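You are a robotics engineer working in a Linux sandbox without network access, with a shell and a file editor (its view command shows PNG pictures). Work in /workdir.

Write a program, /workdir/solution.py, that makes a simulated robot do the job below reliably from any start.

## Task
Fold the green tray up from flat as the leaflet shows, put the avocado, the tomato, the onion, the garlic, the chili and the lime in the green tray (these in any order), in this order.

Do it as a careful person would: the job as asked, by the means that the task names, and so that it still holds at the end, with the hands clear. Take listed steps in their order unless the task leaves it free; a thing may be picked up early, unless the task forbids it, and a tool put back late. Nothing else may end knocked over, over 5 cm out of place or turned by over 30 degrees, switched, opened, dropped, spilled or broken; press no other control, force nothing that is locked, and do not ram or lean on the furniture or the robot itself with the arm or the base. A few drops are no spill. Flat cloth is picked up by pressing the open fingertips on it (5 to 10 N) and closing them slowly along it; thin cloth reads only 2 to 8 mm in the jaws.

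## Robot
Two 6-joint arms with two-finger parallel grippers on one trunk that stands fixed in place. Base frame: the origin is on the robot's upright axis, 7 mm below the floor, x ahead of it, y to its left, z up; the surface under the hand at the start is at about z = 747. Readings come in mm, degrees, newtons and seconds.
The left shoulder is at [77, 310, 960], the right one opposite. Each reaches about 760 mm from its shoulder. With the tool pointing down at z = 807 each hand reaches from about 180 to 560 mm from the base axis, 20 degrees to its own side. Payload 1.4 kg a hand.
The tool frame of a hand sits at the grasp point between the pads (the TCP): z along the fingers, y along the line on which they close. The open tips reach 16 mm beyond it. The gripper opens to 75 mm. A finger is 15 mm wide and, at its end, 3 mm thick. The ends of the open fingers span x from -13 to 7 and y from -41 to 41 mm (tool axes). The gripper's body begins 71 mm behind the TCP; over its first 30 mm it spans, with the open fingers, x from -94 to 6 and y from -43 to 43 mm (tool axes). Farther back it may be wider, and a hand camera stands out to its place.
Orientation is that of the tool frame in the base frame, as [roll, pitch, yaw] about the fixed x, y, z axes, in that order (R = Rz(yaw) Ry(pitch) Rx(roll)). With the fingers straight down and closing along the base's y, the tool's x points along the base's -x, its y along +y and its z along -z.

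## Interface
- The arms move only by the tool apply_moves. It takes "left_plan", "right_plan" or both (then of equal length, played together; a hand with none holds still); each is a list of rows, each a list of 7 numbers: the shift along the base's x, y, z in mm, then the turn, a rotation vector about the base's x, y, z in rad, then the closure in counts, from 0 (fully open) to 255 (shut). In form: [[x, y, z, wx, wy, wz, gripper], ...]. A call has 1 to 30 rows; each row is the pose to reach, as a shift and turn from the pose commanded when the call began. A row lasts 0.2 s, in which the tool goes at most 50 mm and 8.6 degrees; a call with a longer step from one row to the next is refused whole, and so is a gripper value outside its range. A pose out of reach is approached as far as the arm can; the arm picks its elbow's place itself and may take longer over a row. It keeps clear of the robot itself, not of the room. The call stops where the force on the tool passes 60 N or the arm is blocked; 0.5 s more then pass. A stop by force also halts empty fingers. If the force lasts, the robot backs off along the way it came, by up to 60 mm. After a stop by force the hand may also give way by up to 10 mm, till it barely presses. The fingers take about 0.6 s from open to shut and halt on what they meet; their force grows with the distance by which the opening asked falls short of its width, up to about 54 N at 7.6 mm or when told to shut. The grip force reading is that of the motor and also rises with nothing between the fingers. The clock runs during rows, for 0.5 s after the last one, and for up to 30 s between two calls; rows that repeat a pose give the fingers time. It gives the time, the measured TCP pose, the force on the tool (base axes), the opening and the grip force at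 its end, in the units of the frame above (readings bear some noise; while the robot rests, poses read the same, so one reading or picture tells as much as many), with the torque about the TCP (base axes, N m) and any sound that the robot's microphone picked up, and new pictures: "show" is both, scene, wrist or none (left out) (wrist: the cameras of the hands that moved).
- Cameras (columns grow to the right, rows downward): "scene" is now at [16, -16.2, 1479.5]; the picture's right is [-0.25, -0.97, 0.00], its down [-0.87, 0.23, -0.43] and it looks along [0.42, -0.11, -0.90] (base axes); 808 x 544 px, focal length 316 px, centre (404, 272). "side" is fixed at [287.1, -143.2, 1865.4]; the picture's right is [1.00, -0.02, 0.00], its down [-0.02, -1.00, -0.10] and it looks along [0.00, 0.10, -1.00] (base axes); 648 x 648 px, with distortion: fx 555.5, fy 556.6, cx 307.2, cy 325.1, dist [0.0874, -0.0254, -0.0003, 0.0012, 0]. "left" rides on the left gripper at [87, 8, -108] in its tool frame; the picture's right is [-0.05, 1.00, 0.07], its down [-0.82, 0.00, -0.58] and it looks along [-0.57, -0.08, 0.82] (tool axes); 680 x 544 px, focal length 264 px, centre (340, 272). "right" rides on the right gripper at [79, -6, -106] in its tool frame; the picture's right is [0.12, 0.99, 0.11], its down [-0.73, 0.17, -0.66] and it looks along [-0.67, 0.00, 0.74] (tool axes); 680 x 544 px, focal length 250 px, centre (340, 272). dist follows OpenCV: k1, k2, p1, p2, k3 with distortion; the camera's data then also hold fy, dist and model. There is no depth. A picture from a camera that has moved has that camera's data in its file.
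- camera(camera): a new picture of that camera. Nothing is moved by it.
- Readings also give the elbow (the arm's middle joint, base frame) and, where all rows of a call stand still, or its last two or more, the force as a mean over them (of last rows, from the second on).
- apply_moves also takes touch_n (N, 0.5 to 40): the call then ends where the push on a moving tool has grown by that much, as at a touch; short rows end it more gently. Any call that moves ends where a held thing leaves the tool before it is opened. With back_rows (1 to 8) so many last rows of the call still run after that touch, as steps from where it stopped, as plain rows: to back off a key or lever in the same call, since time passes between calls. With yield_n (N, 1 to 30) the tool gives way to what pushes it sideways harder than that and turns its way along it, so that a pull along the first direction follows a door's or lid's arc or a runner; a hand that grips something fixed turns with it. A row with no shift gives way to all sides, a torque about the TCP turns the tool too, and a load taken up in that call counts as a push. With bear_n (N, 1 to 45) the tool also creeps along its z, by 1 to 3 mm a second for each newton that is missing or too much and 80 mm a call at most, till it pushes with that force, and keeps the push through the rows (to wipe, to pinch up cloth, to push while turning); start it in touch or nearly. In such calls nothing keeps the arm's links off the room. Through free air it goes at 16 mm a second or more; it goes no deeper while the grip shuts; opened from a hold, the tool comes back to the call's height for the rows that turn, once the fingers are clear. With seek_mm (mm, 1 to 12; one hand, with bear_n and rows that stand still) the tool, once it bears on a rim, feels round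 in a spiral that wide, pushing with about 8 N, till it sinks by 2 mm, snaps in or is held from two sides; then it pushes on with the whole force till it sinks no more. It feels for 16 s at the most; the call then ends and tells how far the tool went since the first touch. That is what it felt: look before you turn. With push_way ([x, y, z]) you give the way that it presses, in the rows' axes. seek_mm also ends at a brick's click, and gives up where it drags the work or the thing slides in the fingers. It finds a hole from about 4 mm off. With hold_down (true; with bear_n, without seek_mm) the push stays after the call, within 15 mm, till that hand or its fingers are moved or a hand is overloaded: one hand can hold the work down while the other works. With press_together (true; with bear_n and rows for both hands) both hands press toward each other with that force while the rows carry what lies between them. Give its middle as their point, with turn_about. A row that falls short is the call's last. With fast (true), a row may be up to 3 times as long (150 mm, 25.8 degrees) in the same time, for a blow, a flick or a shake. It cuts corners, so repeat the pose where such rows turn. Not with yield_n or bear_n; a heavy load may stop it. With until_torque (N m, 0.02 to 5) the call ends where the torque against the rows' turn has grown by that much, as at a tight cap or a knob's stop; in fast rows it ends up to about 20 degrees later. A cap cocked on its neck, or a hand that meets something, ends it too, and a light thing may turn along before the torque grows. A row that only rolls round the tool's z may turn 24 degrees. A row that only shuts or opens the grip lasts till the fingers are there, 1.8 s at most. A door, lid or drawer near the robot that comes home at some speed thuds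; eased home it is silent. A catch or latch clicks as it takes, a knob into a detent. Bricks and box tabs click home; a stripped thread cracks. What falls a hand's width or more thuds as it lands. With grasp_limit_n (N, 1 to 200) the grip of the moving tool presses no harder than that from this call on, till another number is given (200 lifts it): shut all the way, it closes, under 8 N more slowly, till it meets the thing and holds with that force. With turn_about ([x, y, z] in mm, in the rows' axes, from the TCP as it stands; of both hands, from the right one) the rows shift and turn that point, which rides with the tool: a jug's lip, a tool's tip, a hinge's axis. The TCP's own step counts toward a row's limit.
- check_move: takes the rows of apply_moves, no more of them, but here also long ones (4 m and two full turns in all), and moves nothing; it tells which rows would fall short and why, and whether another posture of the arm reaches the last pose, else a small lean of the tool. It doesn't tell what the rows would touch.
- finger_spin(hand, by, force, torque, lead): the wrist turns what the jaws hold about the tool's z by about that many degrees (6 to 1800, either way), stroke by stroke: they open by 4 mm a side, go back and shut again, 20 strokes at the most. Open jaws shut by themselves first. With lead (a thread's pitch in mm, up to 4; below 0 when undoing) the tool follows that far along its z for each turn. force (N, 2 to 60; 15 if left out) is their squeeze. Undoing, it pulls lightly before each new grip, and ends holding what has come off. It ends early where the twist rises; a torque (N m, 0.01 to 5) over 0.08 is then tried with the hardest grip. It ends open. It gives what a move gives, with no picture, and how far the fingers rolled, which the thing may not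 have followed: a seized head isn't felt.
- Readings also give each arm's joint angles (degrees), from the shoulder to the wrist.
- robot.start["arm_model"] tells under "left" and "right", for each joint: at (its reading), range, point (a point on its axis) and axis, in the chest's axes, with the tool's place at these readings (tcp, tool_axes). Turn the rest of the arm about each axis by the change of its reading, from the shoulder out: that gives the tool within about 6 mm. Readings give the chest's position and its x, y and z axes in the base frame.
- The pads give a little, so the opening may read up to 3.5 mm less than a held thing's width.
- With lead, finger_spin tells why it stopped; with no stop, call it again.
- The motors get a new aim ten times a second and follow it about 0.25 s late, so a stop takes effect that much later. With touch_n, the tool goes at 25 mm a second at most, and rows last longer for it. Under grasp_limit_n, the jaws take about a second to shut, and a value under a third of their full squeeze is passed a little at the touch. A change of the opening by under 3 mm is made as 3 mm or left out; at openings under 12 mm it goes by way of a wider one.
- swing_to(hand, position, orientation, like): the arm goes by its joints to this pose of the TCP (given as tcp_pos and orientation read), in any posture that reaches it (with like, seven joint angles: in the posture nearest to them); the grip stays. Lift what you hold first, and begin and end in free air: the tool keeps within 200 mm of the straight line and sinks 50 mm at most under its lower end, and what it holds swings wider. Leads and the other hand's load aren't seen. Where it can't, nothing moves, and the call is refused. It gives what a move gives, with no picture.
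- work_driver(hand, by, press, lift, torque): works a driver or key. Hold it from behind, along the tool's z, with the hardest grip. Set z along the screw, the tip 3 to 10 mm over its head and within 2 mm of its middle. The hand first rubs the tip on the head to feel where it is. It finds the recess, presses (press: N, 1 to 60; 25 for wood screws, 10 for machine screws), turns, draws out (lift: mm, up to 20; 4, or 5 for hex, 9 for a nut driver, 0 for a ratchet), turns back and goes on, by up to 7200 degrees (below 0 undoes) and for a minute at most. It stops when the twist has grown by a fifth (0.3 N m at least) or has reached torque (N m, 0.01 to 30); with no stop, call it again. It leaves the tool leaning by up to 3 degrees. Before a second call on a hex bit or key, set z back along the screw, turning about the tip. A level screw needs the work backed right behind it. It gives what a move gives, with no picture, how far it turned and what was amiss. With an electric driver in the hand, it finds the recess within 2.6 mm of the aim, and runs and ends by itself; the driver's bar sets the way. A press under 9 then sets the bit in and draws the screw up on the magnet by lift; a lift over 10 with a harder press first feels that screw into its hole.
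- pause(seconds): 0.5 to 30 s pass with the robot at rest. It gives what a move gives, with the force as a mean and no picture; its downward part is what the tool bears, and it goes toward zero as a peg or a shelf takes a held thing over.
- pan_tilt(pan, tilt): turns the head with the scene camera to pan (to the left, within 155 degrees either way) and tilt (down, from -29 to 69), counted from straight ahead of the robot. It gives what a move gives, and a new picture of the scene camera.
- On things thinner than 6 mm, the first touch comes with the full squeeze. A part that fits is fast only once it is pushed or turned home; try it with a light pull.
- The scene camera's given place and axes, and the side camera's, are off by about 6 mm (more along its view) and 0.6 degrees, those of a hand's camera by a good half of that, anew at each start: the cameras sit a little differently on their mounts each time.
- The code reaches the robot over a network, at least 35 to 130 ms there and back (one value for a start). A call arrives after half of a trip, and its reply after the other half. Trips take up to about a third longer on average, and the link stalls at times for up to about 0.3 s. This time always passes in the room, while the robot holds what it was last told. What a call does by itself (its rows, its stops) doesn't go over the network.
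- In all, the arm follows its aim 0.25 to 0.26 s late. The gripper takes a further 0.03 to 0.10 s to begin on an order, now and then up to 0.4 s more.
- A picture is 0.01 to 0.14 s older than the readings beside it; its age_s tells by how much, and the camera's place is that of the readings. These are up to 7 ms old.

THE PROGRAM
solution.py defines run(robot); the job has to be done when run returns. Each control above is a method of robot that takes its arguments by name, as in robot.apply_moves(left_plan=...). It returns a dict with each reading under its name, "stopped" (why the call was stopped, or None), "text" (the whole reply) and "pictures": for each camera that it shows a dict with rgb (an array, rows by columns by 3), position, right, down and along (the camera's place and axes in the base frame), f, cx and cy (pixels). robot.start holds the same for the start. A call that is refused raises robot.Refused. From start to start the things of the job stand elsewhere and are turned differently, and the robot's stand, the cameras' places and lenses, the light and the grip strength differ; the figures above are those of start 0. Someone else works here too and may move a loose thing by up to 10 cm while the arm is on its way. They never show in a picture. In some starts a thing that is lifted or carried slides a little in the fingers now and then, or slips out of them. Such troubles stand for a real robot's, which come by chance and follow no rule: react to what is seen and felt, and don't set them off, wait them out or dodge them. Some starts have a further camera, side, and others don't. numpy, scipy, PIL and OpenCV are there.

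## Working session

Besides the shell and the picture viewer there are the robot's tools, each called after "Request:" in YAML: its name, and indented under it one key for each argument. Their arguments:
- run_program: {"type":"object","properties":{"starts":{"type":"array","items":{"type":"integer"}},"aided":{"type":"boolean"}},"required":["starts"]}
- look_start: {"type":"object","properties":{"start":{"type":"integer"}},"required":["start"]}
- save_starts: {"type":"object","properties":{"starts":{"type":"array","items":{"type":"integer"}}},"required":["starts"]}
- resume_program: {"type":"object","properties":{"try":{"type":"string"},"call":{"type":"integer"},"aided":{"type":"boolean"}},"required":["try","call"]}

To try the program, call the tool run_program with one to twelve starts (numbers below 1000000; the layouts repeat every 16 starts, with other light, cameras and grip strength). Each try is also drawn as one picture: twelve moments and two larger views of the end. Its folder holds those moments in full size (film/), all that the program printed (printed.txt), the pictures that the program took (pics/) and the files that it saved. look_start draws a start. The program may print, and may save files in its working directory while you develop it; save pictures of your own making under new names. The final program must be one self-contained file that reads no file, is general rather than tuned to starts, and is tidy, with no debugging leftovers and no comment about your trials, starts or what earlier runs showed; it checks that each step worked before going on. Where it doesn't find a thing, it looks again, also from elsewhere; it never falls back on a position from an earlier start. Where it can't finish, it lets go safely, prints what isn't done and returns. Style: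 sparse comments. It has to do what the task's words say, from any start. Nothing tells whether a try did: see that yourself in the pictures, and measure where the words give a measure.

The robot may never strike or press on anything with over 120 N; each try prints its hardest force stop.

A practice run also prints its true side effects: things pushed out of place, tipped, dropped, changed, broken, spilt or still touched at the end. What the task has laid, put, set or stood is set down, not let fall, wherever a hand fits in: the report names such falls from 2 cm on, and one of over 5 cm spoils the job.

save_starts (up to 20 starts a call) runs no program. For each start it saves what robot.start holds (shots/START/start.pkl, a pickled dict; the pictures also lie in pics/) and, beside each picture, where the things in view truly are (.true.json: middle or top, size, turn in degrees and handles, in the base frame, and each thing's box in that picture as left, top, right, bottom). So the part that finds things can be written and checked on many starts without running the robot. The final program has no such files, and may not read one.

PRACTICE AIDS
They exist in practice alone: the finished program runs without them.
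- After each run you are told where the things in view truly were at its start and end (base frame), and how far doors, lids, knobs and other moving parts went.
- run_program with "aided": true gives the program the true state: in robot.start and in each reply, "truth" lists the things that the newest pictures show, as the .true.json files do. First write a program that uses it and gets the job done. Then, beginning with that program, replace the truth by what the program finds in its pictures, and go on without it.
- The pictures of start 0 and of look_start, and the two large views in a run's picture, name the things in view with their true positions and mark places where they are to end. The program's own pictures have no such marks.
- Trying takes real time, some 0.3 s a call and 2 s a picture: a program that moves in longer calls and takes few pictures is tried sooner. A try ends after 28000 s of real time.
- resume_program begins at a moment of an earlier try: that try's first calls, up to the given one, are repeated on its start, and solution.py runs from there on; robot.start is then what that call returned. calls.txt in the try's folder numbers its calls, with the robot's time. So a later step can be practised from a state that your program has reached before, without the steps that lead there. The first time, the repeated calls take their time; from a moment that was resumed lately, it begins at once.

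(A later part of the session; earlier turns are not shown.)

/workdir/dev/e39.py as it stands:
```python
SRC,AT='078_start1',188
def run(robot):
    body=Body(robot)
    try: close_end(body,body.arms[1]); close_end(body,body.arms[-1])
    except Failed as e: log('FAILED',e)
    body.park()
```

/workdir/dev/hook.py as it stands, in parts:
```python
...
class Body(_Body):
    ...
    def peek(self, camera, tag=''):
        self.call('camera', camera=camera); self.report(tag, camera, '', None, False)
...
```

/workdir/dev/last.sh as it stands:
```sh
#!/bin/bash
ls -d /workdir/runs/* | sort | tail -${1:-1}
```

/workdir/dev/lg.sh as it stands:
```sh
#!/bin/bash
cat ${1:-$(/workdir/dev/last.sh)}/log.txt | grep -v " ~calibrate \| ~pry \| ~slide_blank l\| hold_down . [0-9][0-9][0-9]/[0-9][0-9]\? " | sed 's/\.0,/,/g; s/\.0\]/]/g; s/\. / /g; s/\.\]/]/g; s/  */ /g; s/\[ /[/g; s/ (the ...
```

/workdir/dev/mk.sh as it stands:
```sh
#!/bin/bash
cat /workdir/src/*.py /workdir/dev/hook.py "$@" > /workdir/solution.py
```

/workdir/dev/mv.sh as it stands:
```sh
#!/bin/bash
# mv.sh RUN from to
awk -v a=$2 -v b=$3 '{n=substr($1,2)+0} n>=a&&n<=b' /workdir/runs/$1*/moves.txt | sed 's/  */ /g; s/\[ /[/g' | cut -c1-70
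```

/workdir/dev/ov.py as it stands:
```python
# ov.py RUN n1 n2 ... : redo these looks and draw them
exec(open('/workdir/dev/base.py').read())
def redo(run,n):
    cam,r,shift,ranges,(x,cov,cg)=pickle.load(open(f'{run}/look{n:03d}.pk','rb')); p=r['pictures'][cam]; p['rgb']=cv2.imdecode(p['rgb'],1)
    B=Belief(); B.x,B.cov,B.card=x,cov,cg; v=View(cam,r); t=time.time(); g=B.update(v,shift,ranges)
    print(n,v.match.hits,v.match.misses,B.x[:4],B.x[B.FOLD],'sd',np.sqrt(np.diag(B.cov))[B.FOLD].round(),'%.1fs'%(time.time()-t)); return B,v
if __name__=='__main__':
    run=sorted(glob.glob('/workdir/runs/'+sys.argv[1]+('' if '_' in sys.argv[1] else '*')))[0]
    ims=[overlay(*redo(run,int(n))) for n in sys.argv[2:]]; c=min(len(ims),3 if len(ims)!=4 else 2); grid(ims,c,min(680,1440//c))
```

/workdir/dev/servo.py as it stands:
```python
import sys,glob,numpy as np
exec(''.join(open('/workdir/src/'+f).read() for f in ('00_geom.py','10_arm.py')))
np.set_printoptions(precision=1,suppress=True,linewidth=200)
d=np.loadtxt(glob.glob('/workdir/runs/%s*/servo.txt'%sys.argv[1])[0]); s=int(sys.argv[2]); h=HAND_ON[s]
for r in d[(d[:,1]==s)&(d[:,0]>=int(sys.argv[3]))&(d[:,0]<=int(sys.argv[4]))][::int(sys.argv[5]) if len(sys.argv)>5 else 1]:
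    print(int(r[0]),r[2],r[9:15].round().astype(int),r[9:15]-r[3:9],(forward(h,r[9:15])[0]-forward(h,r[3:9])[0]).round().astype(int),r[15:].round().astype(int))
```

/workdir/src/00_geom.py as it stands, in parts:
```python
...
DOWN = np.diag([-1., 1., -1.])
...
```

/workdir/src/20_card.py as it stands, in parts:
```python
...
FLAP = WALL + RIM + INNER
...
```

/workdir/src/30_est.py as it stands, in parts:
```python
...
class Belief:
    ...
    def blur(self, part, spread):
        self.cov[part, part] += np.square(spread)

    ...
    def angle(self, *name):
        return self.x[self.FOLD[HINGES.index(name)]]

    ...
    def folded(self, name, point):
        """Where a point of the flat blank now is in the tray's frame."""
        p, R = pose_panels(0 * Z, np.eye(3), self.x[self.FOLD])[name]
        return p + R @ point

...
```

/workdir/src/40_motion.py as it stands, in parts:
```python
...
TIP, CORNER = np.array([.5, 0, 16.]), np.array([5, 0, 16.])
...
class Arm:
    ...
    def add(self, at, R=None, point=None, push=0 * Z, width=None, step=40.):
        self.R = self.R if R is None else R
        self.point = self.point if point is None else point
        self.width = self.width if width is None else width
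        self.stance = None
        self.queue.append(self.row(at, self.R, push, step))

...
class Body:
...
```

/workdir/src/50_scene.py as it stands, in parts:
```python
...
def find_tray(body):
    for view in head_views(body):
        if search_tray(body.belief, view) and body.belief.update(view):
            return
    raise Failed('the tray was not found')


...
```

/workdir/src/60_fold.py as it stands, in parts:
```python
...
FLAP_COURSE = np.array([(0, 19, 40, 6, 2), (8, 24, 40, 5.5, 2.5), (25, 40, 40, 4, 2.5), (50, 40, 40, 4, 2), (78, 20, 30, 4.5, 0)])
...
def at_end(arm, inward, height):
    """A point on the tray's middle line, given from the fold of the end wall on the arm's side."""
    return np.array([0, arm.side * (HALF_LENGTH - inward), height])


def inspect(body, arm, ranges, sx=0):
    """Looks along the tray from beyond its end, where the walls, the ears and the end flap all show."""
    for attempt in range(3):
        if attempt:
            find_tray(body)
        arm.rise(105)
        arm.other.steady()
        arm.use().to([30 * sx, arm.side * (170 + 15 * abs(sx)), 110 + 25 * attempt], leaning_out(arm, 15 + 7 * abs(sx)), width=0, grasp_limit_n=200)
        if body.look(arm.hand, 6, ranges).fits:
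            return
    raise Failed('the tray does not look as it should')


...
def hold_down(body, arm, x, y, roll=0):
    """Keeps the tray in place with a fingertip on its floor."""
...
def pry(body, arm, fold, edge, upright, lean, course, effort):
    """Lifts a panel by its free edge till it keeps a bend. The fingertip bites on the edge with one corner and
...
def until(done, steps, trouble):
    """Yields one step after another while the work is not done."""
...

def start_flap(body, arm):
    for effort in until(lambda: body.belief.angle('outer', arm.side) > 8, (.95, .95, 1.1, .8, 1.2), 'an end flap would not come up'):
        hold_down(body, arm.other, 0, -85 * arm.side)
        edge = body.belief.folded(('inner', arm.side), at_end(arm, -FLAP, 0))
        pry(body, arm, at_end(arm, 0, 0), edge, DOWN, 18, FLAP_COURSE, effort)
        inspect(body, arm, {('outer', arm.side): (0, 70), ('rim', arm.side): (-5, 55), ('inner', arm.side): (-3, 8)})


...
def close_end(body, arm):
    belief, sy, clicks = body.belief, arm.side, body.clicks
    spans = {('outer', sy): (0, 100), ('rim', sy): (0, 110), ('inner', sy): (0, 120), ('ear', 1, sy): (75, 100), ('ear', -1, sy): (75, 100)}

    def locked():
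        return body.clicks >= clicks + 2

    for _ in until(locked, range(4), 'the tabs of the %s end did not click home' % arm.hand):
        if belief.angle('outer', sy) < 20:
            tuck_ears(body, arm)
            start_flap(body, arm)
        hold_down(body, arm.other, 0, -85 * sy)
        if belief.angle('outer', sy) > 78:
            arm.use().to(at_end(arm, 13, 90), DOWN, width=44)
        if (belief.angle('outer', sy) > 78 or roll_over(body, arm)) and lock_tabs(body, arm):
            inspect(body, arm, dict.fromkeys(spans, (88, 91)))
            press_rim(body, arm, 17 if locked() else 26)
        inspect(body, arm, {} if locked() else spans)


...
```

```bash
cd /workdir && python3 - <<'E'
p='src/60_fold.py'; s=open(p).read()
s=s.replace("""        if attempt:
            find_tray(body)
""","""        if attempt:
            body.belief.blur(body.belief.FOLD, 7)
        if attempt > 1:
            find_tray(body)
""").replace("for attempt in range(3):","for attempt in range(4):").replace("110 + 25 * attempt]","110 + 15 * attempt]")
s=s.replace("""def start_flap(body, arm):
    for effort in until(lambda: body.belief.angle('outer', arm.side) > 8, (.95, .95, 1.1, .8, 1.2), 'an end flap would not come up'):
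        hold_down(body, arm.other, 0, -85 * arm.side)
        edge = body.belief.folded(('inner', arm.side), at_end(arm, -FLAP, 0))
        pry(body, arm, at_end(arm, 0, 0), edge, DOWN, 18, FLAP_COURSE, effort)
        inspect(body, arm, {('outer', arm.side): (0, 70), ('rim', arm.side): (-5, 55), ('inner', arm.side): (-3, 8)})
""","""def end_spans(sy, outer, rim, inner, walls, ears):
    return {('outer', sy): outer, ('rim', sy): rim, ('inner', sy): inner, ('wall', 1): walls, ('wall', -1): walls,
            ('ear', 1, sy): ears, ('ear', -1, sy): ears}


def start_flap(body, arm):
    for effort in until(lambda: body.belief.angle('outer', arm.side) > 8, (.95, .95, 1.1, .8, 1.2), 'an end flap would not come up'):
        hold_down(body, arm.other, 0, -85 * arm.side)
        edge = body.belief.folded(('inner', arm.side), at_end(arm, -FLAP, 0))
        pry(body, arm, at_end(arm, 0, 0), edge, DOWN, 18, FLAP_COURSE, effort)
        inspect(body, arm, end_spans(arm.side, (0, 70), (-5, 55), (-3, 8), (76, 88), (60, 76)))
""")
s=s.replace("""    spans = {('outer', sy): (0, 100), ('rim', sy): (0, 110), ('inner', sy): (0, 120), ('ear', 1, sy): (75, 100), ('ear', -1, sy): (75, 100)}
""","""    spans = end_spans(sy, (0, 100), (0, 110), (0, 120), (80, 90), (70, 95))
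""")
open(p,'w').write(s)
E
dev/mk.sh dev/e39.py
```

```text
(no output)
```

Request:
resume_program:
  try: "078_start1"
  call: 188
  aided: true

```text
start 1: the program ran to its end; ended at 657 s after 167 calls; force stops 0; side effects: none; picture: runs/080_start1/film.png
truly, at the start (base frame, mm): green tray middle [446.0, 11.0, 746.0], turned -64.0 degrees; avocado middle [643.0, 235.0, 771.0], turned -98.0 degrees; green tray inside top [450.0, 13.0, 747.0], turned -64.0 degrees; tomato middle [520.0, -429.0, 763.0], turned -92.0 degrees; onion middle [410.0, -456.0, 769.0], turned 20.0 degrees; garlic middle [759.0, -372.0, 766.0], turned -17.0 degrees; chili middle [523.0, 235.0, 755.0], turned -115.0 degrees; lime middle [500.0, 404.0, 765.0], turned -1.0 degrees; green tray left inner wall middle [350.0, 208.0, 746.0], turned to 0.0 degrees (shut 90.0, open 0.0); green tray left wall top middle [363.0, 182.0, 746.0], turned to 0.0 degrees (shut 90.0, open 0.0); green tray left back ear middle [473.0, 212.0, 746.0], turned to 0.0 degrees (shut 90.0, open 0.0); green tray left outer wall middle [376.0, 155.0, 746.0], turned to 0.0 degrees (shut 90.0, open 0.0); green tray left front ear middle [272.0, 114.0, 746.0], turned to 0.0 degrees (shut 90.0, open 0.0); green tray right front ear middle [420.0, -190.0, 746.0], turned to 0.0 degrees (shut 90.0, open 0.0)
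truly, at the end (base frame, mm): green tray middle [386.0, -62.0, 746.0], turned -87.0 degrees; avocado middle [643.0, 235.0, 771.0], turned -98.0 degrees; green tray inside top [390.0, -62.0, 747.0], turned -87.0 degrees; tomato middle [520.0, -429.0, 763.0], turned -92.0 degrees; onion middle [410.0, -456.0, 769.0], turned 20.0 degrees; garlic middle [759.0, -372.0, 766.0], turned -17.0 degrees; chili middle [523.0, 235.0, 755.0], turned -115.0 degrees; lime middle [500.0, 404.0, 765.0], turned -1.0 degrees; green tray right inner wall middle [398.0, -280.0, 755.0], turned to -1.3 degrees (shut 90.0, open 0.0); green tray right front ear middle [341.0, -213.0, 772.0], turned to 62.0 degrees (shut 90.0, open 0.0); green tray right wall top middle [396.0, -252.0, 747.0], turned to 16.9 degrees (shut 90.0, open 0.0); green tray right outer wall middle [395.0, -222.0, 746.0], turned to 0.1 degrees (shut 90.0, open 0.0); green tray right back ear middle [444.0, -202.0, 772.0], turned to 70.9 degrees (shut 90.0, open 0.0); green tray left wall top middle [378.0, 68.0, 799.0], turned to 90.2 degrees (shut 90.0, open 0.0); green tray left front ear middle [330.0, 65.0, 773.0], turned to 89.7 degrees (shut 90.0, open 0.0)
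truly, parts that move: green tray left inner wall turns from 90 (shut) to 0 (open) degrees: 0 at the start, 0 to 109.4 on the way, 89 at the end; green tray left wall top turns from 90 (shut) to 0 (open) degrees: 0 at the start, 0 to 98.3 on the way, 90.2 at the end; green tray left back ear turns from 90 (shut) to 0 (open) degrees: 0 at the start, 0 to 117.2 on the way, 89.7 at the end; green tray left outer wall turns from 90 (shut) to 0 (open) degrees: 0 at the start, 0 to 95.6 on the way, 89.5 at the end; green tray left front ear turns from 90 (shut) to 0 (open) degrees: 0 at the start, 0 to 117.1 on the way, 89.7 at the end; green tray right front ear turns from 90 (shut) to 0 (open) degrees: 0 at the start, 0 to 62.1 on the way, 62 at the end; green tray right outer wall turns from 90 (shut) to 0 (open) degrees: -0 at the start, -0 to 12.6 on the way, 0.1 at the end; green tray right back ear turns from 90 (shut) to 0 (open) degrees: 70.9 at the start, 70.7 to 70.9 on the way, 70.9 at the end
```

```bash
cd /workdir && dev/lg.sh
```

```text
resumed /workdir/runs/078_start1/state2.pk 188
#190 tuck_ears l 253/2 lb71(71) lf68(69) T[393 -61 746 3]
#202 top l lb(87) Lo(80) Lt(7) Li(6) tip[1 140 101] w32 F[0 2 0]
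#206 start_flap l 277/3 B78 lb72 Lo37(37) Lt0(1) Li4(1) F77 lf70(69) T[393 -59 746 3]
#213 close_end l 227/24 B78 lb84 Lo56(50) Lt70(28) Li78(1) F79 lf84(78) T[394 -56 746 4]
#230 close_end l 261/11 B80 lb72 Lo36(35) Lt145(27) Li33(1) F78 lf69(69) T[394 -58 746 4]
#249 close_end l 196/0 B87 lb90(90) Lo89(90) Lt90(79) Li90(100) F87 lf90 T[395 -62 746 4]
 #253 heard: click, click
#259 close_end l 193/0 Lt90(90) Li90(89) T[394 -64 746 3]
#270 tuck_ears r 273/8 rb70(71) rf61(62) T[394 -60 746 4]
#282 top r tip[-1 -138 100] w31 F[0 0 0]
#286 start_flap r 275/8 B88 rb71(71) F89(88) rf62(62) Ro-1 Rt1 Ri1 T[393 -59 746 4]
#298 top r tip[-1 -138 100] w31 F[0 0 1]
#302 start_flap r 276/11 B88 rb71(71) F89(88) rf62(62) Ro-1 Rt2 Ri1 T[393 -59 746 4]
#314 top r tip[-1 -136 101] w31 F[0 0 -1]
#318 start_flap r 277/6 B88 rb71(71) F89(88) rf62(62) Ro-1 Rt1 Ri1 T[393 -60 746 4]
#330 top r tip[-1 -140 99] w31 F[0 -1 0]
#334 start_flap r 274/11 B88 rb70(71) F89(88) rf62(62) Ro-1 Rt2 Ri1 T[393 -59 746 4]
#346 top r tip[-1 -136 102] w31 F[0 -1 -1]
#350 start_flap r 276/11 B87 rb71(71) F88 rf62(62) Ro-0 Rt17 Ri-0(-1) T[393 -60 745 4]
FAILED an end flap would not come up
```

```bash
cd /workdir && dev/mv.sh 080 190 245 | grep " l \[" ; echo; dev/mv.sh 080 270 284 | grep " r \["; dev/mv.sh 080 338 347 | grep " r \["
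```

```text
#191 pry l [-1 253 85] w40.0 g0 [1 0 0]
#192 pry l [0 254 22] w40.0 g0 [-1 0 1]
#194 pry l [-1 250 8] w40.0 g0 [-2 1 1]
#195 pry l [2 250 1] w39.8 g0 [-2 0 9]
#196 pry l [0 247 1] w41.2 g6 [-1 15 9]
#197 pry l [3 245 1] w40.9 g5 [1 13 11]
#198 pry l [5 243 2] w40.9 g4 [2 10 9]
#199 pry l [5 243 2] w40.7 g4 [1 11 10]
#200 pry l [2 188 84] w37.3 g1 [0 3 -1]
#201 pry l [1 140 101] w31.5 g0 [0 2 0]
#203 pry l [0 242 77] w39.6 g0 [1 -1 -1]
#204 rise l [385 168 850] w39.6 g0 [0 -1 -1]
#205 inspect l [0 170 110] w0.0 g39 [-3 2 0]
#207 roll_over l [0 225 115] w0.0 g39 [-3 2 -1]
#208 roll_over l [-3 98 81] w29.7 g0 [-3 6 0]
#209 roll_over l [0 96 65] w64.2 g0 [0 0 9]
#210 roll_over l [0 96 63] w63.9 g0 [1 3 21]
#211 rise l [385 72 851] w64.2 g0 [-3 2 0]
#212 inspect l [-1 170 110] w0.0 g37 [2 0 0]
#214 roll_over l [0 128 115] w0.0 g38 [-2 2 0]
#215 roll_over l [2 97 56] w63.9 g0 [1 -1 0]
#216 roll_over l [2 97 46] w63.9 g0 [0 1 0]
#217 roll_over l [2 100 39] w52.0 g0 [1 0 1]
#218 roll_over l [1 104 30] w35.9 g0 [-1 0 0]
#219 roll_over l [1 109 24] w27.8 g0 [0 0 1]
#220 roll_over l [0 105 19] w32.9 g0 [-2 1 0]
#221 roll_over l [0 105 11] w32.9 g0 [0 1 2]
#222 lock_tabs l [0 122 11] w32.9 g0 [-1 1 0]
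#223 lock_tabs l [0 126 10] w1.8 g51 [1 -2 0]
#224 rock l [0 129 13] w1.8 g52 [-3 1 4]
#225 lock_tabs l [1 128 13] w2.3 g14 [2 -2 1]
#226 lock_tabs l [-1 129 10] w2.5 g14 [-4 1 3]
#227 lock_tabs l [0 122 9] w40.2 g0 [-1 -2 1]
#228 rise l [385 66 850] w40.5 g0 [-1 1 0]
#229 inspect l [0 170 109] w0.0 g35 [0 -2 -1]
#231 roll_over l [0 253 115] w0.0 g36 [-1 0 0]
#232 roll_over l [4 145 76] w0.0 g36 [1 -1 0]
#233 roll_over l [2 90 60] w64.4 g1 [-2 2 3]
#234 roll_over l [3 90 50] w64.4 g0 [0 0 4]
#235 roll_over l [2 92 44] w51.5 g0 [0 0 5]
#236 roll_over l [2 100 36] w35.6 g0 [0 2 7]
#237 roll_over l [2 104 30] w27.8 g1 [1 0 6]
#238 roll_over l [2 100 24] w32.9 g1 [0 0 5]
#239 roll_over l [1 100 13] w32.9 g1 [-2 0 3]
#240 lock_tabs l [1 117 13] w33.1 g2 [-3 1 2]
#241 lock_tabs l [1 125 14] w13.1 g36 [2 1 5]
#242 rock l [0 130 13] w8.5 g51 [-7 2 2]
#243 lock_tabs l [2 129 13] w9.0 g13 [-2 1 1]
#244 rock l [0 128 11] w9.2 g10 [-2 0 9]
#245 lock_tabs l [0 130 10] w9.2 g10 [-3 2 5]

#271 pry r [1 -253 85] w40.0 g0 [1 0 0]
#272 pry r [1 -253 23] w40.0 g0 [-2 1 2]
#274 pry r [0 -249 8] w40.0 g0 [-2 0 1]
#275 pry r [7 -251 3] w39.8 g0 [3 -1 12]
#276 pry r [7 -252 4] w41.2 g6 [3 -15 14]
#277 pry r [8 -252 5] w40.9 g5 [0 -13 17]
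#278 pry r [6 -252 5] w40.9 g5 [-1 -15 16]
#279 pry r [8 -253 5] w40.7 g4 [-1 -14 19]
#280 pry r [-3 -190 80] w40.0 g0 [2 -1 -1]
#281 pry r [-1 -138 100] w31.1 g0 [0 0 0]
#283 pry r [-1 -241 77] w40.0 g0 [0 -1 -1]
#284 rise r [413 -286 850] w40.0 g0 [1 -1 -1]
#338 pry r [0 -250 9] w40.0 g0 [-3 0 0]
#339 pry r [7 -251 3] w39.8 g0 [3 -1 10]
#340 pry r [7 -246 4] w41.4 g7 [3 -17 14]
#341 pry r [8 -246 4] w41.2 g6 [1 -15 14]
#342 pry r [6 -244 5] w40.9 g5 [0 -14 14]
#343 pry r [7 -245 5] w40.9 g5 [0 -16 15]
#344 pry r [1 -200 73] w40.2 g1 [2 -3 -1]
#345 pry r [-1 -136 102] w31.1 g0 [0 -1 -1]
#347 pry r [0 -241 77] w40.0 g0 [0 -1 -1]
```

```bash
cd /workdir && python3 dev/ov.py 080_start1 193 273 213 230; python3 dev/servo.py 080_start1 -1 273 280
```

```text
193 249 16 [393.7 -60.2 746.4   3.5] [86.7 71.3 70.7 -0.6  0.2  0.2 85.3 68.4 61.7 -0.5  0.2  0.2] sd [1. 0. 3. 0. 1. 1. 1. 1. 3. 0. 1. 1.] 0.1s
273 252 9 [394.5 -59.7 746.1   3.9] [88.3 89.5 70.8 88.  89.5 89.5 88.3 89.5 61.1 -0.3  0.3  0.3] sd [1. 4. 0. 2. 4. 4. 1. 4. 1. 0. 1. 1.] 0.1s
213 227 24 [394.1 -55.8 746.3   3.6] [78.  83.6 70.7 55.6 70.1 78.3 78.8 84.  61.7 -0.5  0.2  0.2] sd [ 4.  3.  4.  2. 82. 80.  4.  3.  4.  0.  1.  1.] 0.4s
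230 261 11 [394.5 -58.  746.3   3.6] [ 79.7  72.2  70.7  36.3 144.9  33.1  77.6  69.1  61.7  -0.5   0.2   0.2] sd [ 1.  1.  4.  1. 13. 16.  1.  1.  4.  0.  1.  1.] 0.4s
274 0.0 [ -1  48  89  54  81 -15] [-0.   0.1 -0.2  0.2 -0.3  0.3] [0 1 0] [-2  0  1]
275 5.6 [ -1  49  89  52  82 -15] [ 0.  -0.6 -0.4  1.4  0.2  0.3] [-1  0  6] [ 3 -1 12]
276 14.7 [  0  49  89  52  82 -13] [-1.  -0.7 -0.6  1.6 11.2 -2.6] [  0 -40   1] [  4 -15  14]
277 14.7 [ -2  33 116  21  78 -13] [-0.6 -0.7 -0.7 -2.  11.2 -3.7] [ 16 -38  -3] [  1 -13  17]
278 14.7 [ -6  32 118  19  73  -9] [-0.7 -0.9 -0.8 -2.6 10.2 -4. ] [ 19 -36  -5] [  0 -15  16]
279 14.7 [ -8  32 120  16  70  -5] [-0.6 -1.  -0.7 -3.4  9.8 -3.4] [ 21 -35  -6] [  0 -14  19]
280 4.3 [-12  27 114  31  44  -3] [ 0.   0.1  0.  -0.2 -0.1  0.1] [ 1  0 -1] [ 2  0 -1]
```

View /workdir/view/a.png

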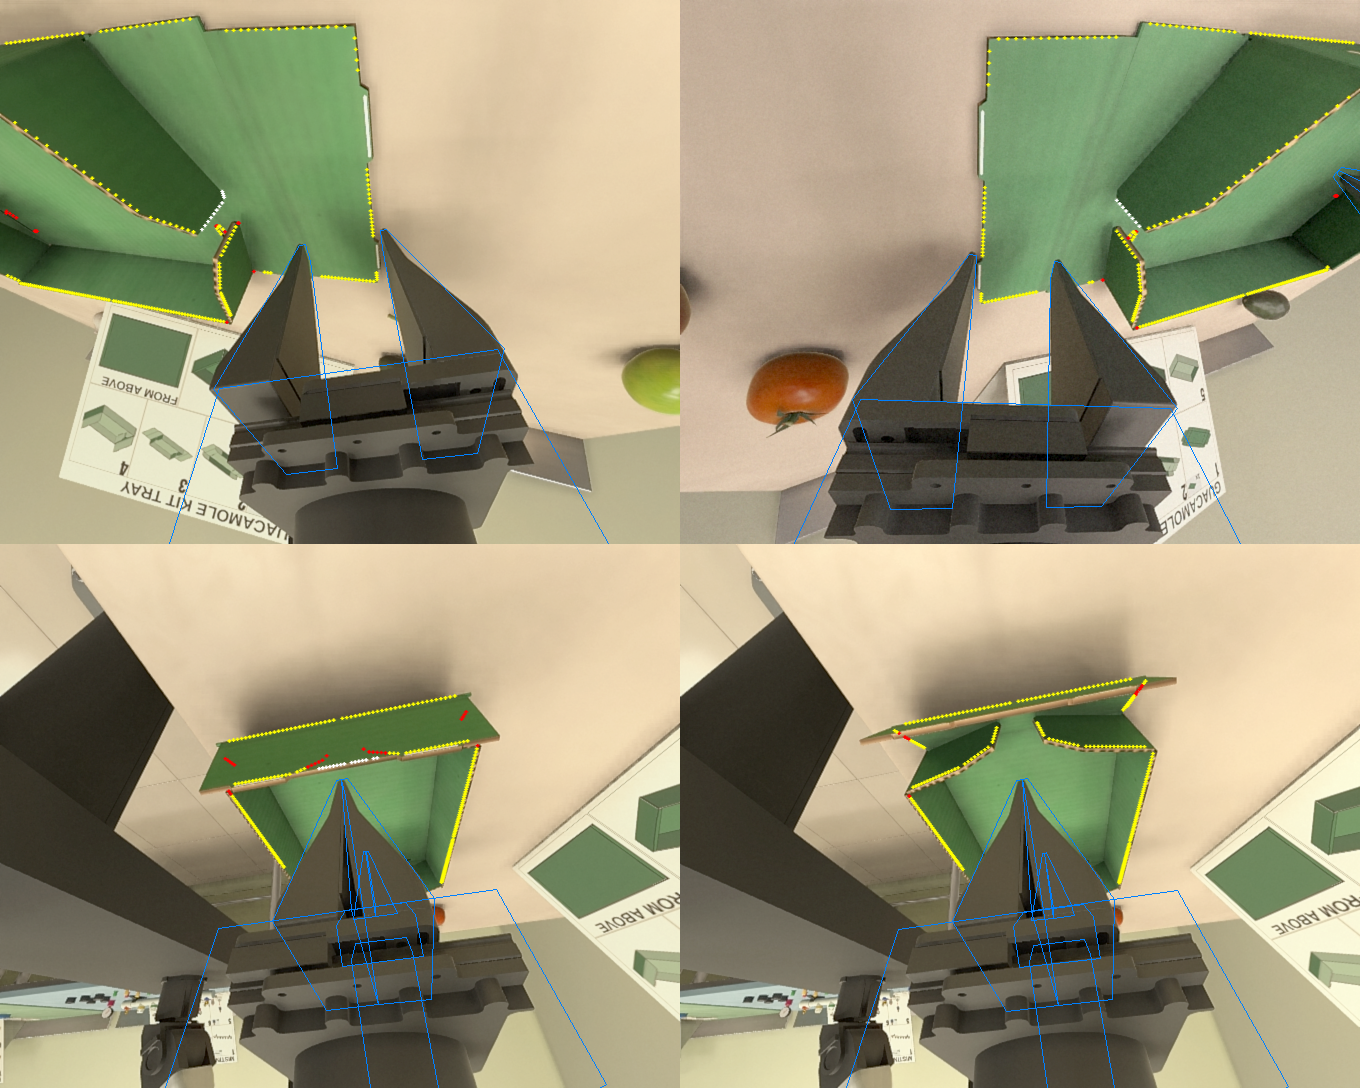

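```bash
cd /workdir && for r in runs/0[4-7]*; do n=$(grep -o click $r/log.txt 2>/dev/null| wc -l); [ $n -ge 2 ] && echo -n "$(basename $r):$n "; done; echo; for r in $(for r in runs/0[5-7]*; do n=$(grep -o click $r/log.txt 2>/dev/null| wc -l); [ $n -ge 3 ] && echo $r; done | tail -4); do echo "== $r"; dev/lg.sh $r 200 | grep "start_flap\|close_end\|heard\|top\|FAILED" | sed 's/ T\[[-0-9 ]*\]//' | tail -16; done
```

```text
055_start0:2 064_start16:4 065_start11:2 065_start4:4 073_start14:2 075_start1:2 
== runs/064_start16
#68 top l F(11) tip[-53 58 58] w31 F[-3 1 0]
#84 top l F(84) tip[-89 64 42] w31 F[-8 3 6]
#116 top r B(16) tip[51 -80 48] w30 F[4 1 0]
#129 top r B(82) tip[92 -76 45] w31 F[8 -1 5]
 #208 stopped in row 2 (left hand): the held thing left the tool
 #216 heard: click, click
 #274 heard: click, click
== runs/065_start4
#67 top l F(26) tip[-142 -23 23] w55 F[-15 1 -2]
#79 top l F(96) tip[-85 -23 46] w30 F[-7 1 1]
#113 top l B(24) tip[139 37 24] w55 F[16 0 -4]
#125 top l B(69) tip[104 36 48] w30 F[10 0 5]
#137 top l B(85) tip[91 35 43] w30 F[8 1 0]
 #242 stopped in row 2 (right hand): the held thing left the tool
 #251 heard: click, click
#256 close_end r 89/89 rb90 rf90(90) Ro90(90) Rt90(80) Ri90(99)
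#265 close_end r 145/64 B88(88) rb90(90) F80(88) rf90(90) Ro89(90) Rt90(80) Ri90(99)
#275 close_end r 157/62 rb90(90) F80(88) rf89(90) Ro88(90) Rt90(84) Ri90(95)
 #317 heard: click, click
#322 close_end l 143/9 lb90 Lo88(90) Lt90(80) Li90(99) lf90 Rt89(84) Ri90(95)
#332 close_end l 202/0 lb90 Lo88(90) Lt90(90) Li90(89) lf90 Rt89(84) Ri90(95)
```

```bash
cd /workdir && dev/lg.sh runs/064_start16 200 | tail -22 | sed 's/ T\[[-0-9 ]*\]//'; echo; dev/lg.sh runs/065_start4 200 | tail -20 | sed 's/ T\[[-0-9 ]*\]//'; ls runs/064_start16; grep -n "def start_flap" -B2 -A14 runs/064_start16/*.py 2>/dev/null | head -40
```

```text
#137 far r B(143) rb(-18) tip[61 -78 27] w0 F[8 0 14]
#139 held r rb(-24) tip[59 -79 26] w0 F[5 1 12]
#143 crease_wall r 318/2 B87(86) lb-20 rb-11(-10)
#156 tuck_ears r 371/1 rb-11 rf-8
#162 fold_ear r 323/3 rb71(71)
#168 fold_ear r 273/5 rf70(71)
#179 tuck_ears l 375/5 lb-11 lf-9
#185 fold_ear l 323/9 lb71(71)
#191 fold_ear l 277/7 lf71(71)
#194 ~lift_flap l 216/27 tip[1 254 27] w36 F[0 1 1]
#201 lift_flap l 200/32 B83 Lo8 Lt3(-0)
 #208 stopped in row 2 (left hand): the held thing left the tool
 #216 heard: click, click
#221 lock_tabs l 131/31 B86 lb88(90) Lo85(90) Lt53(81) Li67(98) lf88
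 #230 right OOR  the other arm; short by 7.0 mm and 0.0 degrees)
#240 tuck_ears r 265/6 rb71(71) Lt90(81) Li90(98) rf70(71)
#243 ~lift_flap r 245/28 lb90(90) Lt90(81) Li90(98) tip[0 -253 25] w36 F[-1 -1 0]
#250 lift_flap r 208/14 Lt90(81) Li90(98) Ro-0 Rt1
#253 ~lift_flap r 250/16 Lt90(81) Li90(98) tip[0 -252 25] w36 F[1 -1 0]
#260 lift_flap r 206/13 Lt90(81) Li90(98) Ro12 Rt10(8)
 #274 heard: click, click
#279 lock_tabs r 143/6 rb88 Lo92(90) Lt90(81) Li90(98) rf88 Ro87(90) Rt41(81) Ri48(98)

#192 fold_ear r 314/5 rb70(71)
#198 fold_ear r 271/4 rf70(70)
#201 ~lift_flap r 190/2 tip[0 -255 27] w36 F[0 0 1]
#208 lift_flap r 208/16 Ro-0 Rt1(-0)
#211 ~lift_flap r 189/3 tip[-1 -252 27] w36 F[0 0 0]
#218 lift_flap r 134/91 Ro35 Rt5(4)
#227 lift_flap r 277/12 B80(80) F81(79) Ro13(14) Rt6(4)
 #242 stopped in row 2 (right hand): the held thing left the tool
 #251 heard: click, click
#256 close_end r 89/89 rb90 rf90(90) Ro90(90) Rt90(80) Ri90(99)
#265 close_end r 145/64 B88(88) rb90(90) F80(88) rf90(90) Ro89(90) Rt90(80) Ri90(99)
#275 close_end r 157/62 rb90(90) F80(88) rf89(90) Ro88(90) Rt90(84) Ri90(95)
#283 tuck_ears l 213/63 lb71(72) F81(88) lf70(72) Rt90(84) Ri90(95)
#286 ~lift_flap l 187/3 F85 Rt90(84) Ri90(95) tip[1 255 26] w36 F[0 1 1]
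#293 lift_flap l 198/20 Lo-1 Lt6 F88(88) Rt89(84) Ri90(95)
#296 ~lift_flap l 187/2 Lt6(6) Rt89(84) Ri90(95) tip[2 254 25] w36 F[-1 0 2]
#303 lift_flap l 201/17 Lo12 Lt19(18) Rt89(84) Ri90(95)
 #317 heard: click, click
#322 close_end l 143/9 lb90 Lo88(90) Lt90(80) Li90(99) lf90 Rt89(84) Ri90(95)
#332 close_end l 202/0 lb90 Lo88(90) Lt90(90) Li90(89) lf90 Rt89(84) Ri90(95)
calls.txt
film
film.png
log.txt
look055.pk
look062.pk
look075.pk
look078.pk
look088.pk
look098.pk
look103.pk
look110.pk
look120.pk
look123.pk
look133.pk
look143.pk
look150.pk
look156.pk
look162.pk
look168.pk
look173.pk
look179.pk
look185.pk
look191.pk
look194.pk
look201.pk
look221.pk
look234.pk
look240.pk
look243.pk
look250.pk
look253.pk
look260.pk
look279.pk
moves.txt
pics
printed.txt
solution.py
state2.pk
```

```bash
cd /workdir && cat > dev/e40.py <<'E'
SRC,AT='080_start1',208
def run(robot):
    body=Body(robot); arm=body.arms[1]; sy=1
    def sweep(inward, height, width, push):
        arm.add(at_end(arm, inward, height), DOWN, TIP - sy * (width / 2 + 1.5) * Y, np.array([0, -sy * push[0], push[1]]), width, 6)
    body.peek('left','s')
    for a in ((34,72,58,(3,-2)),(38,60,64,(0,-4)),(38,50,63,(0,-4))):
        sweep(*a); arm.run(); body.peek('left','s')
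E
dev/mk.sh dev/e40.py; cat dev/sheet.py
```

```text
import sys,cv2,numpy as np,os
# sheet.py out cols width [x0,y0,x1,y1] files...
out,cols,w=sys.argv[1],int(sys.argv[2]),int(sys.argv[3]); fs=sys.argv[4:]; crop=None; ims=[]
for f in fs:
    if f=='-': crop=None; continue
    if not f.endswith('.png'): crop=list(map(int,f.split(','))); continue
    im=cv2.imread(f)
    if crop: im=im[crop[1]:crop[3],crop[0]:crop[2]]
    im=cv2.resize(im,(w,int(w*im.shape[0]/im.shape[1])),interpolation=cv2.INTER_CUBIC if w>im.shape[1] else cv2.INTER_AREA)
    im=(255*(im/255.)**0.75).astype(np.uint8)
    cv2.putText(im,os.path.basename(f)[:-4],(4,14),0,.45,(0,255,255),1); ims.append(im)
h=max(i.shape[0] for i in ims)
ims=[np.vstack([i,np.zeros((h-i.shape[0],w,3),np.uint8)]) for i in ims]
while len(ims)%cols: ims.append(np.zeros_like(ims[0]))
cv2.imwrite('/workdir/view/'+out+'.png',np.vstack([np.hstack(ims[i:i+cols]) for i in range(0,len(ims),cols)]))
```

Request:
resume_program:
  try: "080_start1"
  call: 208
  aided: true

```text
start 1: the program ran to its end; ended at 391 s after 7 calls; force stops 0; side effects: kit tray is still touched; kit tray left inner is still touched; picture: runs/081_start1/film.png
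truly, at the start (base frame, mm): green tray middle [446.0, 11.0, 746.0], turned -64.0 degrees; avocado middle [643.0, 235.0, 771.0], turned -98.0 degrees; green tray inside top [450.0, 13.0, 747.0], turned -64.0 degrees; tomato middle [520.0, -429.0, 763.0], turned -92.0 degrees; onion middle [410.0, -456.0, 769.0], turned 20.0 degrees; garlic middle [759.0, -372.0, 766.0], turned -17.0 degrees; chili middle [523.0, 235.0, 755.0], turned -115.0 degrees; lime middle [500.0, 404.0, 765.0], turned -1.0 degrees; green tray left inner wall middle [350.0, 208.0, 746.0], turned to 0.0 degrees (shut 90.0, open 0.0); green tray left wall top middle [363.0, 182.0, 746.0], turned to 0.0 degrees (shut 90.0, open 0.0); green tray left back ear middle [473.0, 212.0, 746.0], turned to 0.0 degrees (shut 90.0, open 0.0); green tray left outer wall middle [376.0, 155.0, 746.0], turned to 0.0 degrees (shut 90.0, open 0.0); green tray left front ear middle [272.0, 114.0, 746.0], turned to 0.0 degrees (shut 90.0, open 0.0); green tray right front ear middle [420.0, -190.0, 746.0], turned to 0.0 degrees (shut 90.0, open 0.0)
truly, at the end (base frame, mm): green tray middle [386.0, -63.0, 746.0], turned -87.0 degrees; avocado middle [643.0, 235.0, 771.0], turned -98.0 degrees; green tray inside top [390.0, -62.0, 747.0], turned -87.0 degrees; tomato middle [520.0, -429.0, 763.0], turned -92.0 degrees; onion middle [410.0, -456.0, 769.0], turned 20.0 degrees; garlic middle [759.0, -372.0, 766.0], turned -17.0 degrees; chili middle [523.0, 235.0, 755.0], turned -115.0 degrees; lime middle [500.0, 404.0, 765.0], turned -1.0 degrees; green tray left wall top middle [379.0, 62.0, 800.0], turned to 61.0 degrees (shut 90.0, open 0.0); green tray left inner wall middle [381.0, 33.0, 806.0],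 turned to 12.7 degrees (shut 90.0, open 0.0); green tray left outer wall middle [379.0, 68.0, 772.0], turned to 95.8 degrees (shut 90.0, open 0.0); green tray right outer wall middle [396.0, -222.0, 746.0], turned to 0.0 degrees (shut 90.0, open 0.0); green tray left front ear middle [322.0, 45.0, 778.0], turned to 118.2 degrees (shut 90.0, open 0.0); green tray left back ear middle [438.0, 52.0, 778.0], turned to 118.4 degrees (shut 90.0, open 0.0); green tray right back ear middle [450.0, -202.0, 779.0], turned to 70.8 degrees (shut 90.0, open 0.0); green tray right front ear middle [337.0, -214.0, 778.0], turned to 61.9 degrees (shut 90.0, open 0.0)
truly, parts that move: green tray left inner wall turns from 90 (shut) to 0 (open) degrees: 0 at the start, 0 to 12.8 on the way, 12.7 at the end; green tray left wall top turns from 90 (shut) to 0 (open) degrees: 0 at the start, 0 to 61 on the way, 61 at the end; green tray left back ear turns from 90 (shut) to 0 (open) degrees: 0 at the start, 0 to 122 on the way, 118.4 at the end; green tray left outer wall turns from 90 (shut) to 0 (open) degrees: 0 at the start, 0 to 96.7 on the way, 95.8 at the end; green tray left front ear turns from 90 (shut) to 0 (open) degrees: 0 at the start, 0 to 118.2 on the way, 118.2 at the end; green tray right front ear turns from 90 (shut) to 0 (open) degrees: 0 at the start, 0 to 62 on the way, 61.9 at the end; green tray right outer wall turns from 90 (shut) to 0 (open) degrees: -0 at the start, -0 to -0 on the way, 0 at the end; green tray right back ear turns from 90 (shut) to 0 (open) degrees: 70.9 at the start, 70.8 to 70.9 on the way, 70.8 at the end
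```

```bash
cd /workdir && dev/lg.sh; ls $(dev/last.sh)/pics | head -20
```

```text
resumed /workdir/runs/080_start1/state2.pk 208
#209 s l lb(113) Lo(95) Lt(14) Li(10) lf(110) tip[-2 97 81] w30 F[-2 6 -1]
#211 s l lb(122) Lo(97) Lt(32) Li(13) lf(117) tip[-1 102 74] w57 F[0 3 4]
#213 s l lb(116) Lt(56) tip[1 95 65] w64 F[2 0 11]
#215 s l lb(118) Lt(61) tip[0 96 63] w64 F[2 3 20]
249_left.json
249_left.png
251_left.json
251_left.png
253_left.json
253_left.png
255_left.json
255_left.png
```

```bash
cd /workdir && python3 dev/sheet.py a 2 560 runs/081_start1/pics/{249,255}_left.png
```

```text
(no output)
```

View /workdir/view/a.png

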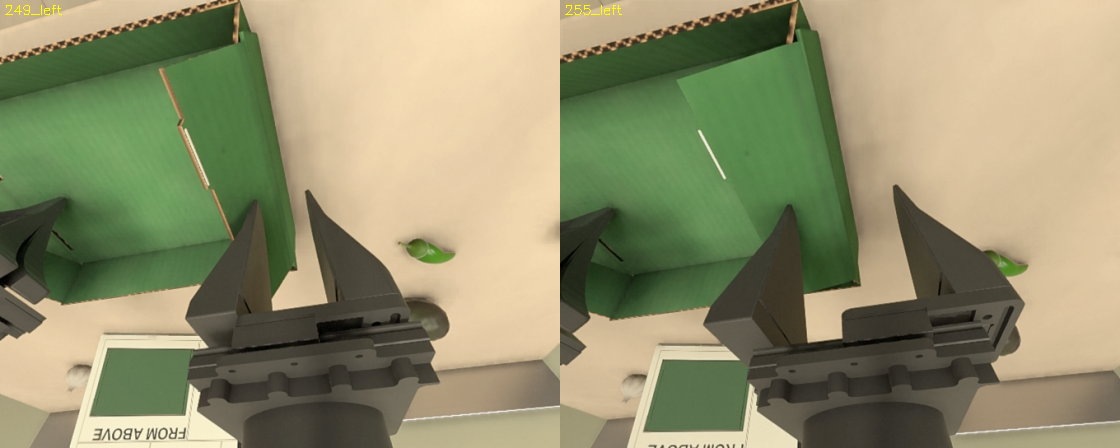

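```bash
cd /workdir && dev/lg.sh runs/078_start1 | tail -22 | cut -c1-110; grep -n "def lift_flap" -A28 runs/065_start4/solution.py
```

```text
#116 top r B(65) tip[112 -45 52] w31 F[12 -2 9]
#120 raise_wall r 360/12 B29(30) T[397 -64 747 4]
#128 top r B(95) tip[90 -45 36] w30 F[12 2 -7]
#132 raise_wall r 356/5 B46(46) T[396 -63 746 4]
#140 crease_wall r 343/17 B86(86) lb-20 rb-10(-10) T[396 -63 746 4]
#153 tuck_ears r 362/8 rb-10 rf-5 T[394 -61 746 4]
#159 fold_ear r 310/11 rb70(71) T[394 -60 746 4]
#165 fold_ear r 281/13 rf62(62) T[393 -59 746 4]
#176 tuck_ears l 344/0 lb-11 lf-5 T[394 -60 746 3]
#182 fold_ear l 291/2 lb71(71) T[395 -60 746 4]
#188 fold_ear l 254/2 lf68(69) T[393 -61 746 3]
#199 top l Lt(32) Li(20) tip[0 224 45] w28 F[0 15 12]
#203 start_flap l 258/3 Lo-2 Lt19(13) Li1(5) T[393 -60 746 3]
#211 top l Lo(4) Lt(85) Li(18) tip[-2 176 45] w26 F[-4 4 3]
#215 start_flap l 261/4 Lo-0 Lt50(41) Li1(7) T[393 -60 746 3]
#223 top l Lo(6) Lt(96) Li(15) tip[1 168 45] w28 F[-2 4 1]
#227 start_flap l 256/8 Lo-1 Lt55(46) Li1(7) T[393 -60 746 3]
#235 top l Lo(4) Lt(97) Li(14) tip[0 169 44] w28 F[-2 5 2]
#239 start_flap l 257/11 Lo-1 Lt57(50) Li2(7) T[393 -60 746 3]
#247 top l Lo(6) Lt(102) Li(14) tip[1 163 45] w28 F[-2 3 1]
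#251 start_flap l 208/57 Lo-1 Lt25(53) Li2(7) T[393 -60 746 3]
FAILED an end flap would not come up
1116:def lift_flap(body, arm, far):
1117-    """Lifts an end flap by the hold of a finger's pad on its edge, till it keeps a bend."""
1118-    sy = arm.side
1119-    arm.rise(95)
1120-    arm.use().to(at_end(arm, -122, 95), turn(-8 * sy * X) @ DOWN, TIP + 18 * sy * Y, width=36)
1121-    arm.to(at_end(arm, -120, 25))
1122-    body.look(arm.hand, 1)
1123-    arm.use().to(at_end(arm, -117, 8), point=TIP + 18 * sy * Y)
1124-    arm.to(at_end(arm, -117, -2), step=5)
1125-    arm.add(at_end(arm, -FLAP, -1), push=-9 * sy * Y, step=8)
1126-    arm.add(at_end(arm, -FLAP, 8), push=-9 * sy * Y, step=2)
1127-    for angle in np.linspace(12, far, 5):
1128-        radius = FLAP - angle / 16
1129-        arm.add(at_end(arm, -radius * cos(angle), radius * sin(angle)), push=np.array([0, -7 * sy, 1.5]), step=5)
1130-    arm.run()
1131-    for angle, radius in ((36, 110), (24, 112), (20, 125)):
1132-        arm.add(at_end(arm, -radius * cos(angle), radius * sin(angle)), step=10)
1133-    arm.run()
1134-    inspect(body, arm, {('outer', sy): (0, 70), ('rim', sy): (-5, 15)})
1135-
1136-
1137-def roll_over(body, arm):
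1138-    """Sweeps the flap up and over the ears with the back of a finger, and ends with the jaws astride the double wall."""
1139-    sy = arm.side
1140-
1141-    def sweep(inward, height, width, push):
1142-        arm.add(at_end(arm, inward, height), DOWN, TIP - sy * (width / 2 + 1.5) * Y, np.array([0, -sy * push[0], push[1]]), width, 6)
1143-
1144-    p, R = pose_panels(0 * Z, np.eye(3), body.belief.x[Belief.FOLD])['inner', sy]
```

```bash
cd /workdir && for r in runs/078_*; do echo == $r; grep " pry " $r/moves.txt | grep -v " w0.0\| w[0-9]\.[0-9] " | sed 's/  */ /g; s/\[ /[/g; s/ pry//; s/ w[0-9.]* g[0-9]*//' | awk '{n=substr($1,2)+0; z=$5+0} z<=7&&n<130{printf "%s; ", $0; last=n; next} last==n-1{print ""}'; done
```

```text
== runs/078_start1
#77 r [-144 18 1] [-2 0 10]; #78 r [-146 15 2] [-18 -1 10]; #79 r [-144 18 1] [-14 3 8]; #80 r [-141 19 -2] [-10 5 -4]; #81 r [-140 18 -1] [-9 3 -2]; 
#112 r [143 -39 3] [11 0 11]; #113 r [141 -45 3] [9 -2 13]; #114 r [144 -44 5] [14 -1 12]; 
== runs/078_start10
#77 l [-145 -23 0] [-1 0 9]; #78 l [-142 -23 -1] [-16 -1 8]; #79 l [-138 -23 -1] [-11 -3 4]; #80 l [-138 -22 -2] [-9 -3 -3]; #81 l [-138 -18 -1] [-7 -4 -3]; 
#113 l [142 38 6] [13 -2 13]; #114 l [138 40 6] [8 1 15]; #115 l [139 40 6] [11 1 12]; 
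== runs/078_start2
#63 l [-145 -27 1] [0 0 10]; #64 l [-142 -26 1] [-13 -3 8]; #65 l [-142 -26 0] [-13 -3 6]; #66 l [-139 -27 1] [-11 -2 8]; #67 l [-139 -27 1] [-10 -2 4]; 
#97 l [148 33 2] [3 -3 8]; #98 l [139 34 1] [13 -1 10]; #99 l [141 33 2] [13 -2 11]; #100 l [138 33 2] [12 0 12]; #101 l [135 34 1] [9 0 10]; 
== runs/078_start5
#91 l [-145 -1 -1] [0 -1 7]; #92 l [-140 3 0] [-13 -2 7]; #93 l [-139 3 -2] [-10 -3 2]; #94 l [-136 1 -1] [-7 -5 -4]; #95 l [-136 2 0] [-7 -5 -5]; 
#124 l [146 62 7] [-5 3 0]; #125 l [149 58 5] [2 -2 10]; #126 l [111 64 3] [7 -3 14]; #127 l [103 63 1] [9 -2 14]; #128 l [92 70 4] [3 2 11]; #129 l [93 69 5] [2 1 11]; 
```

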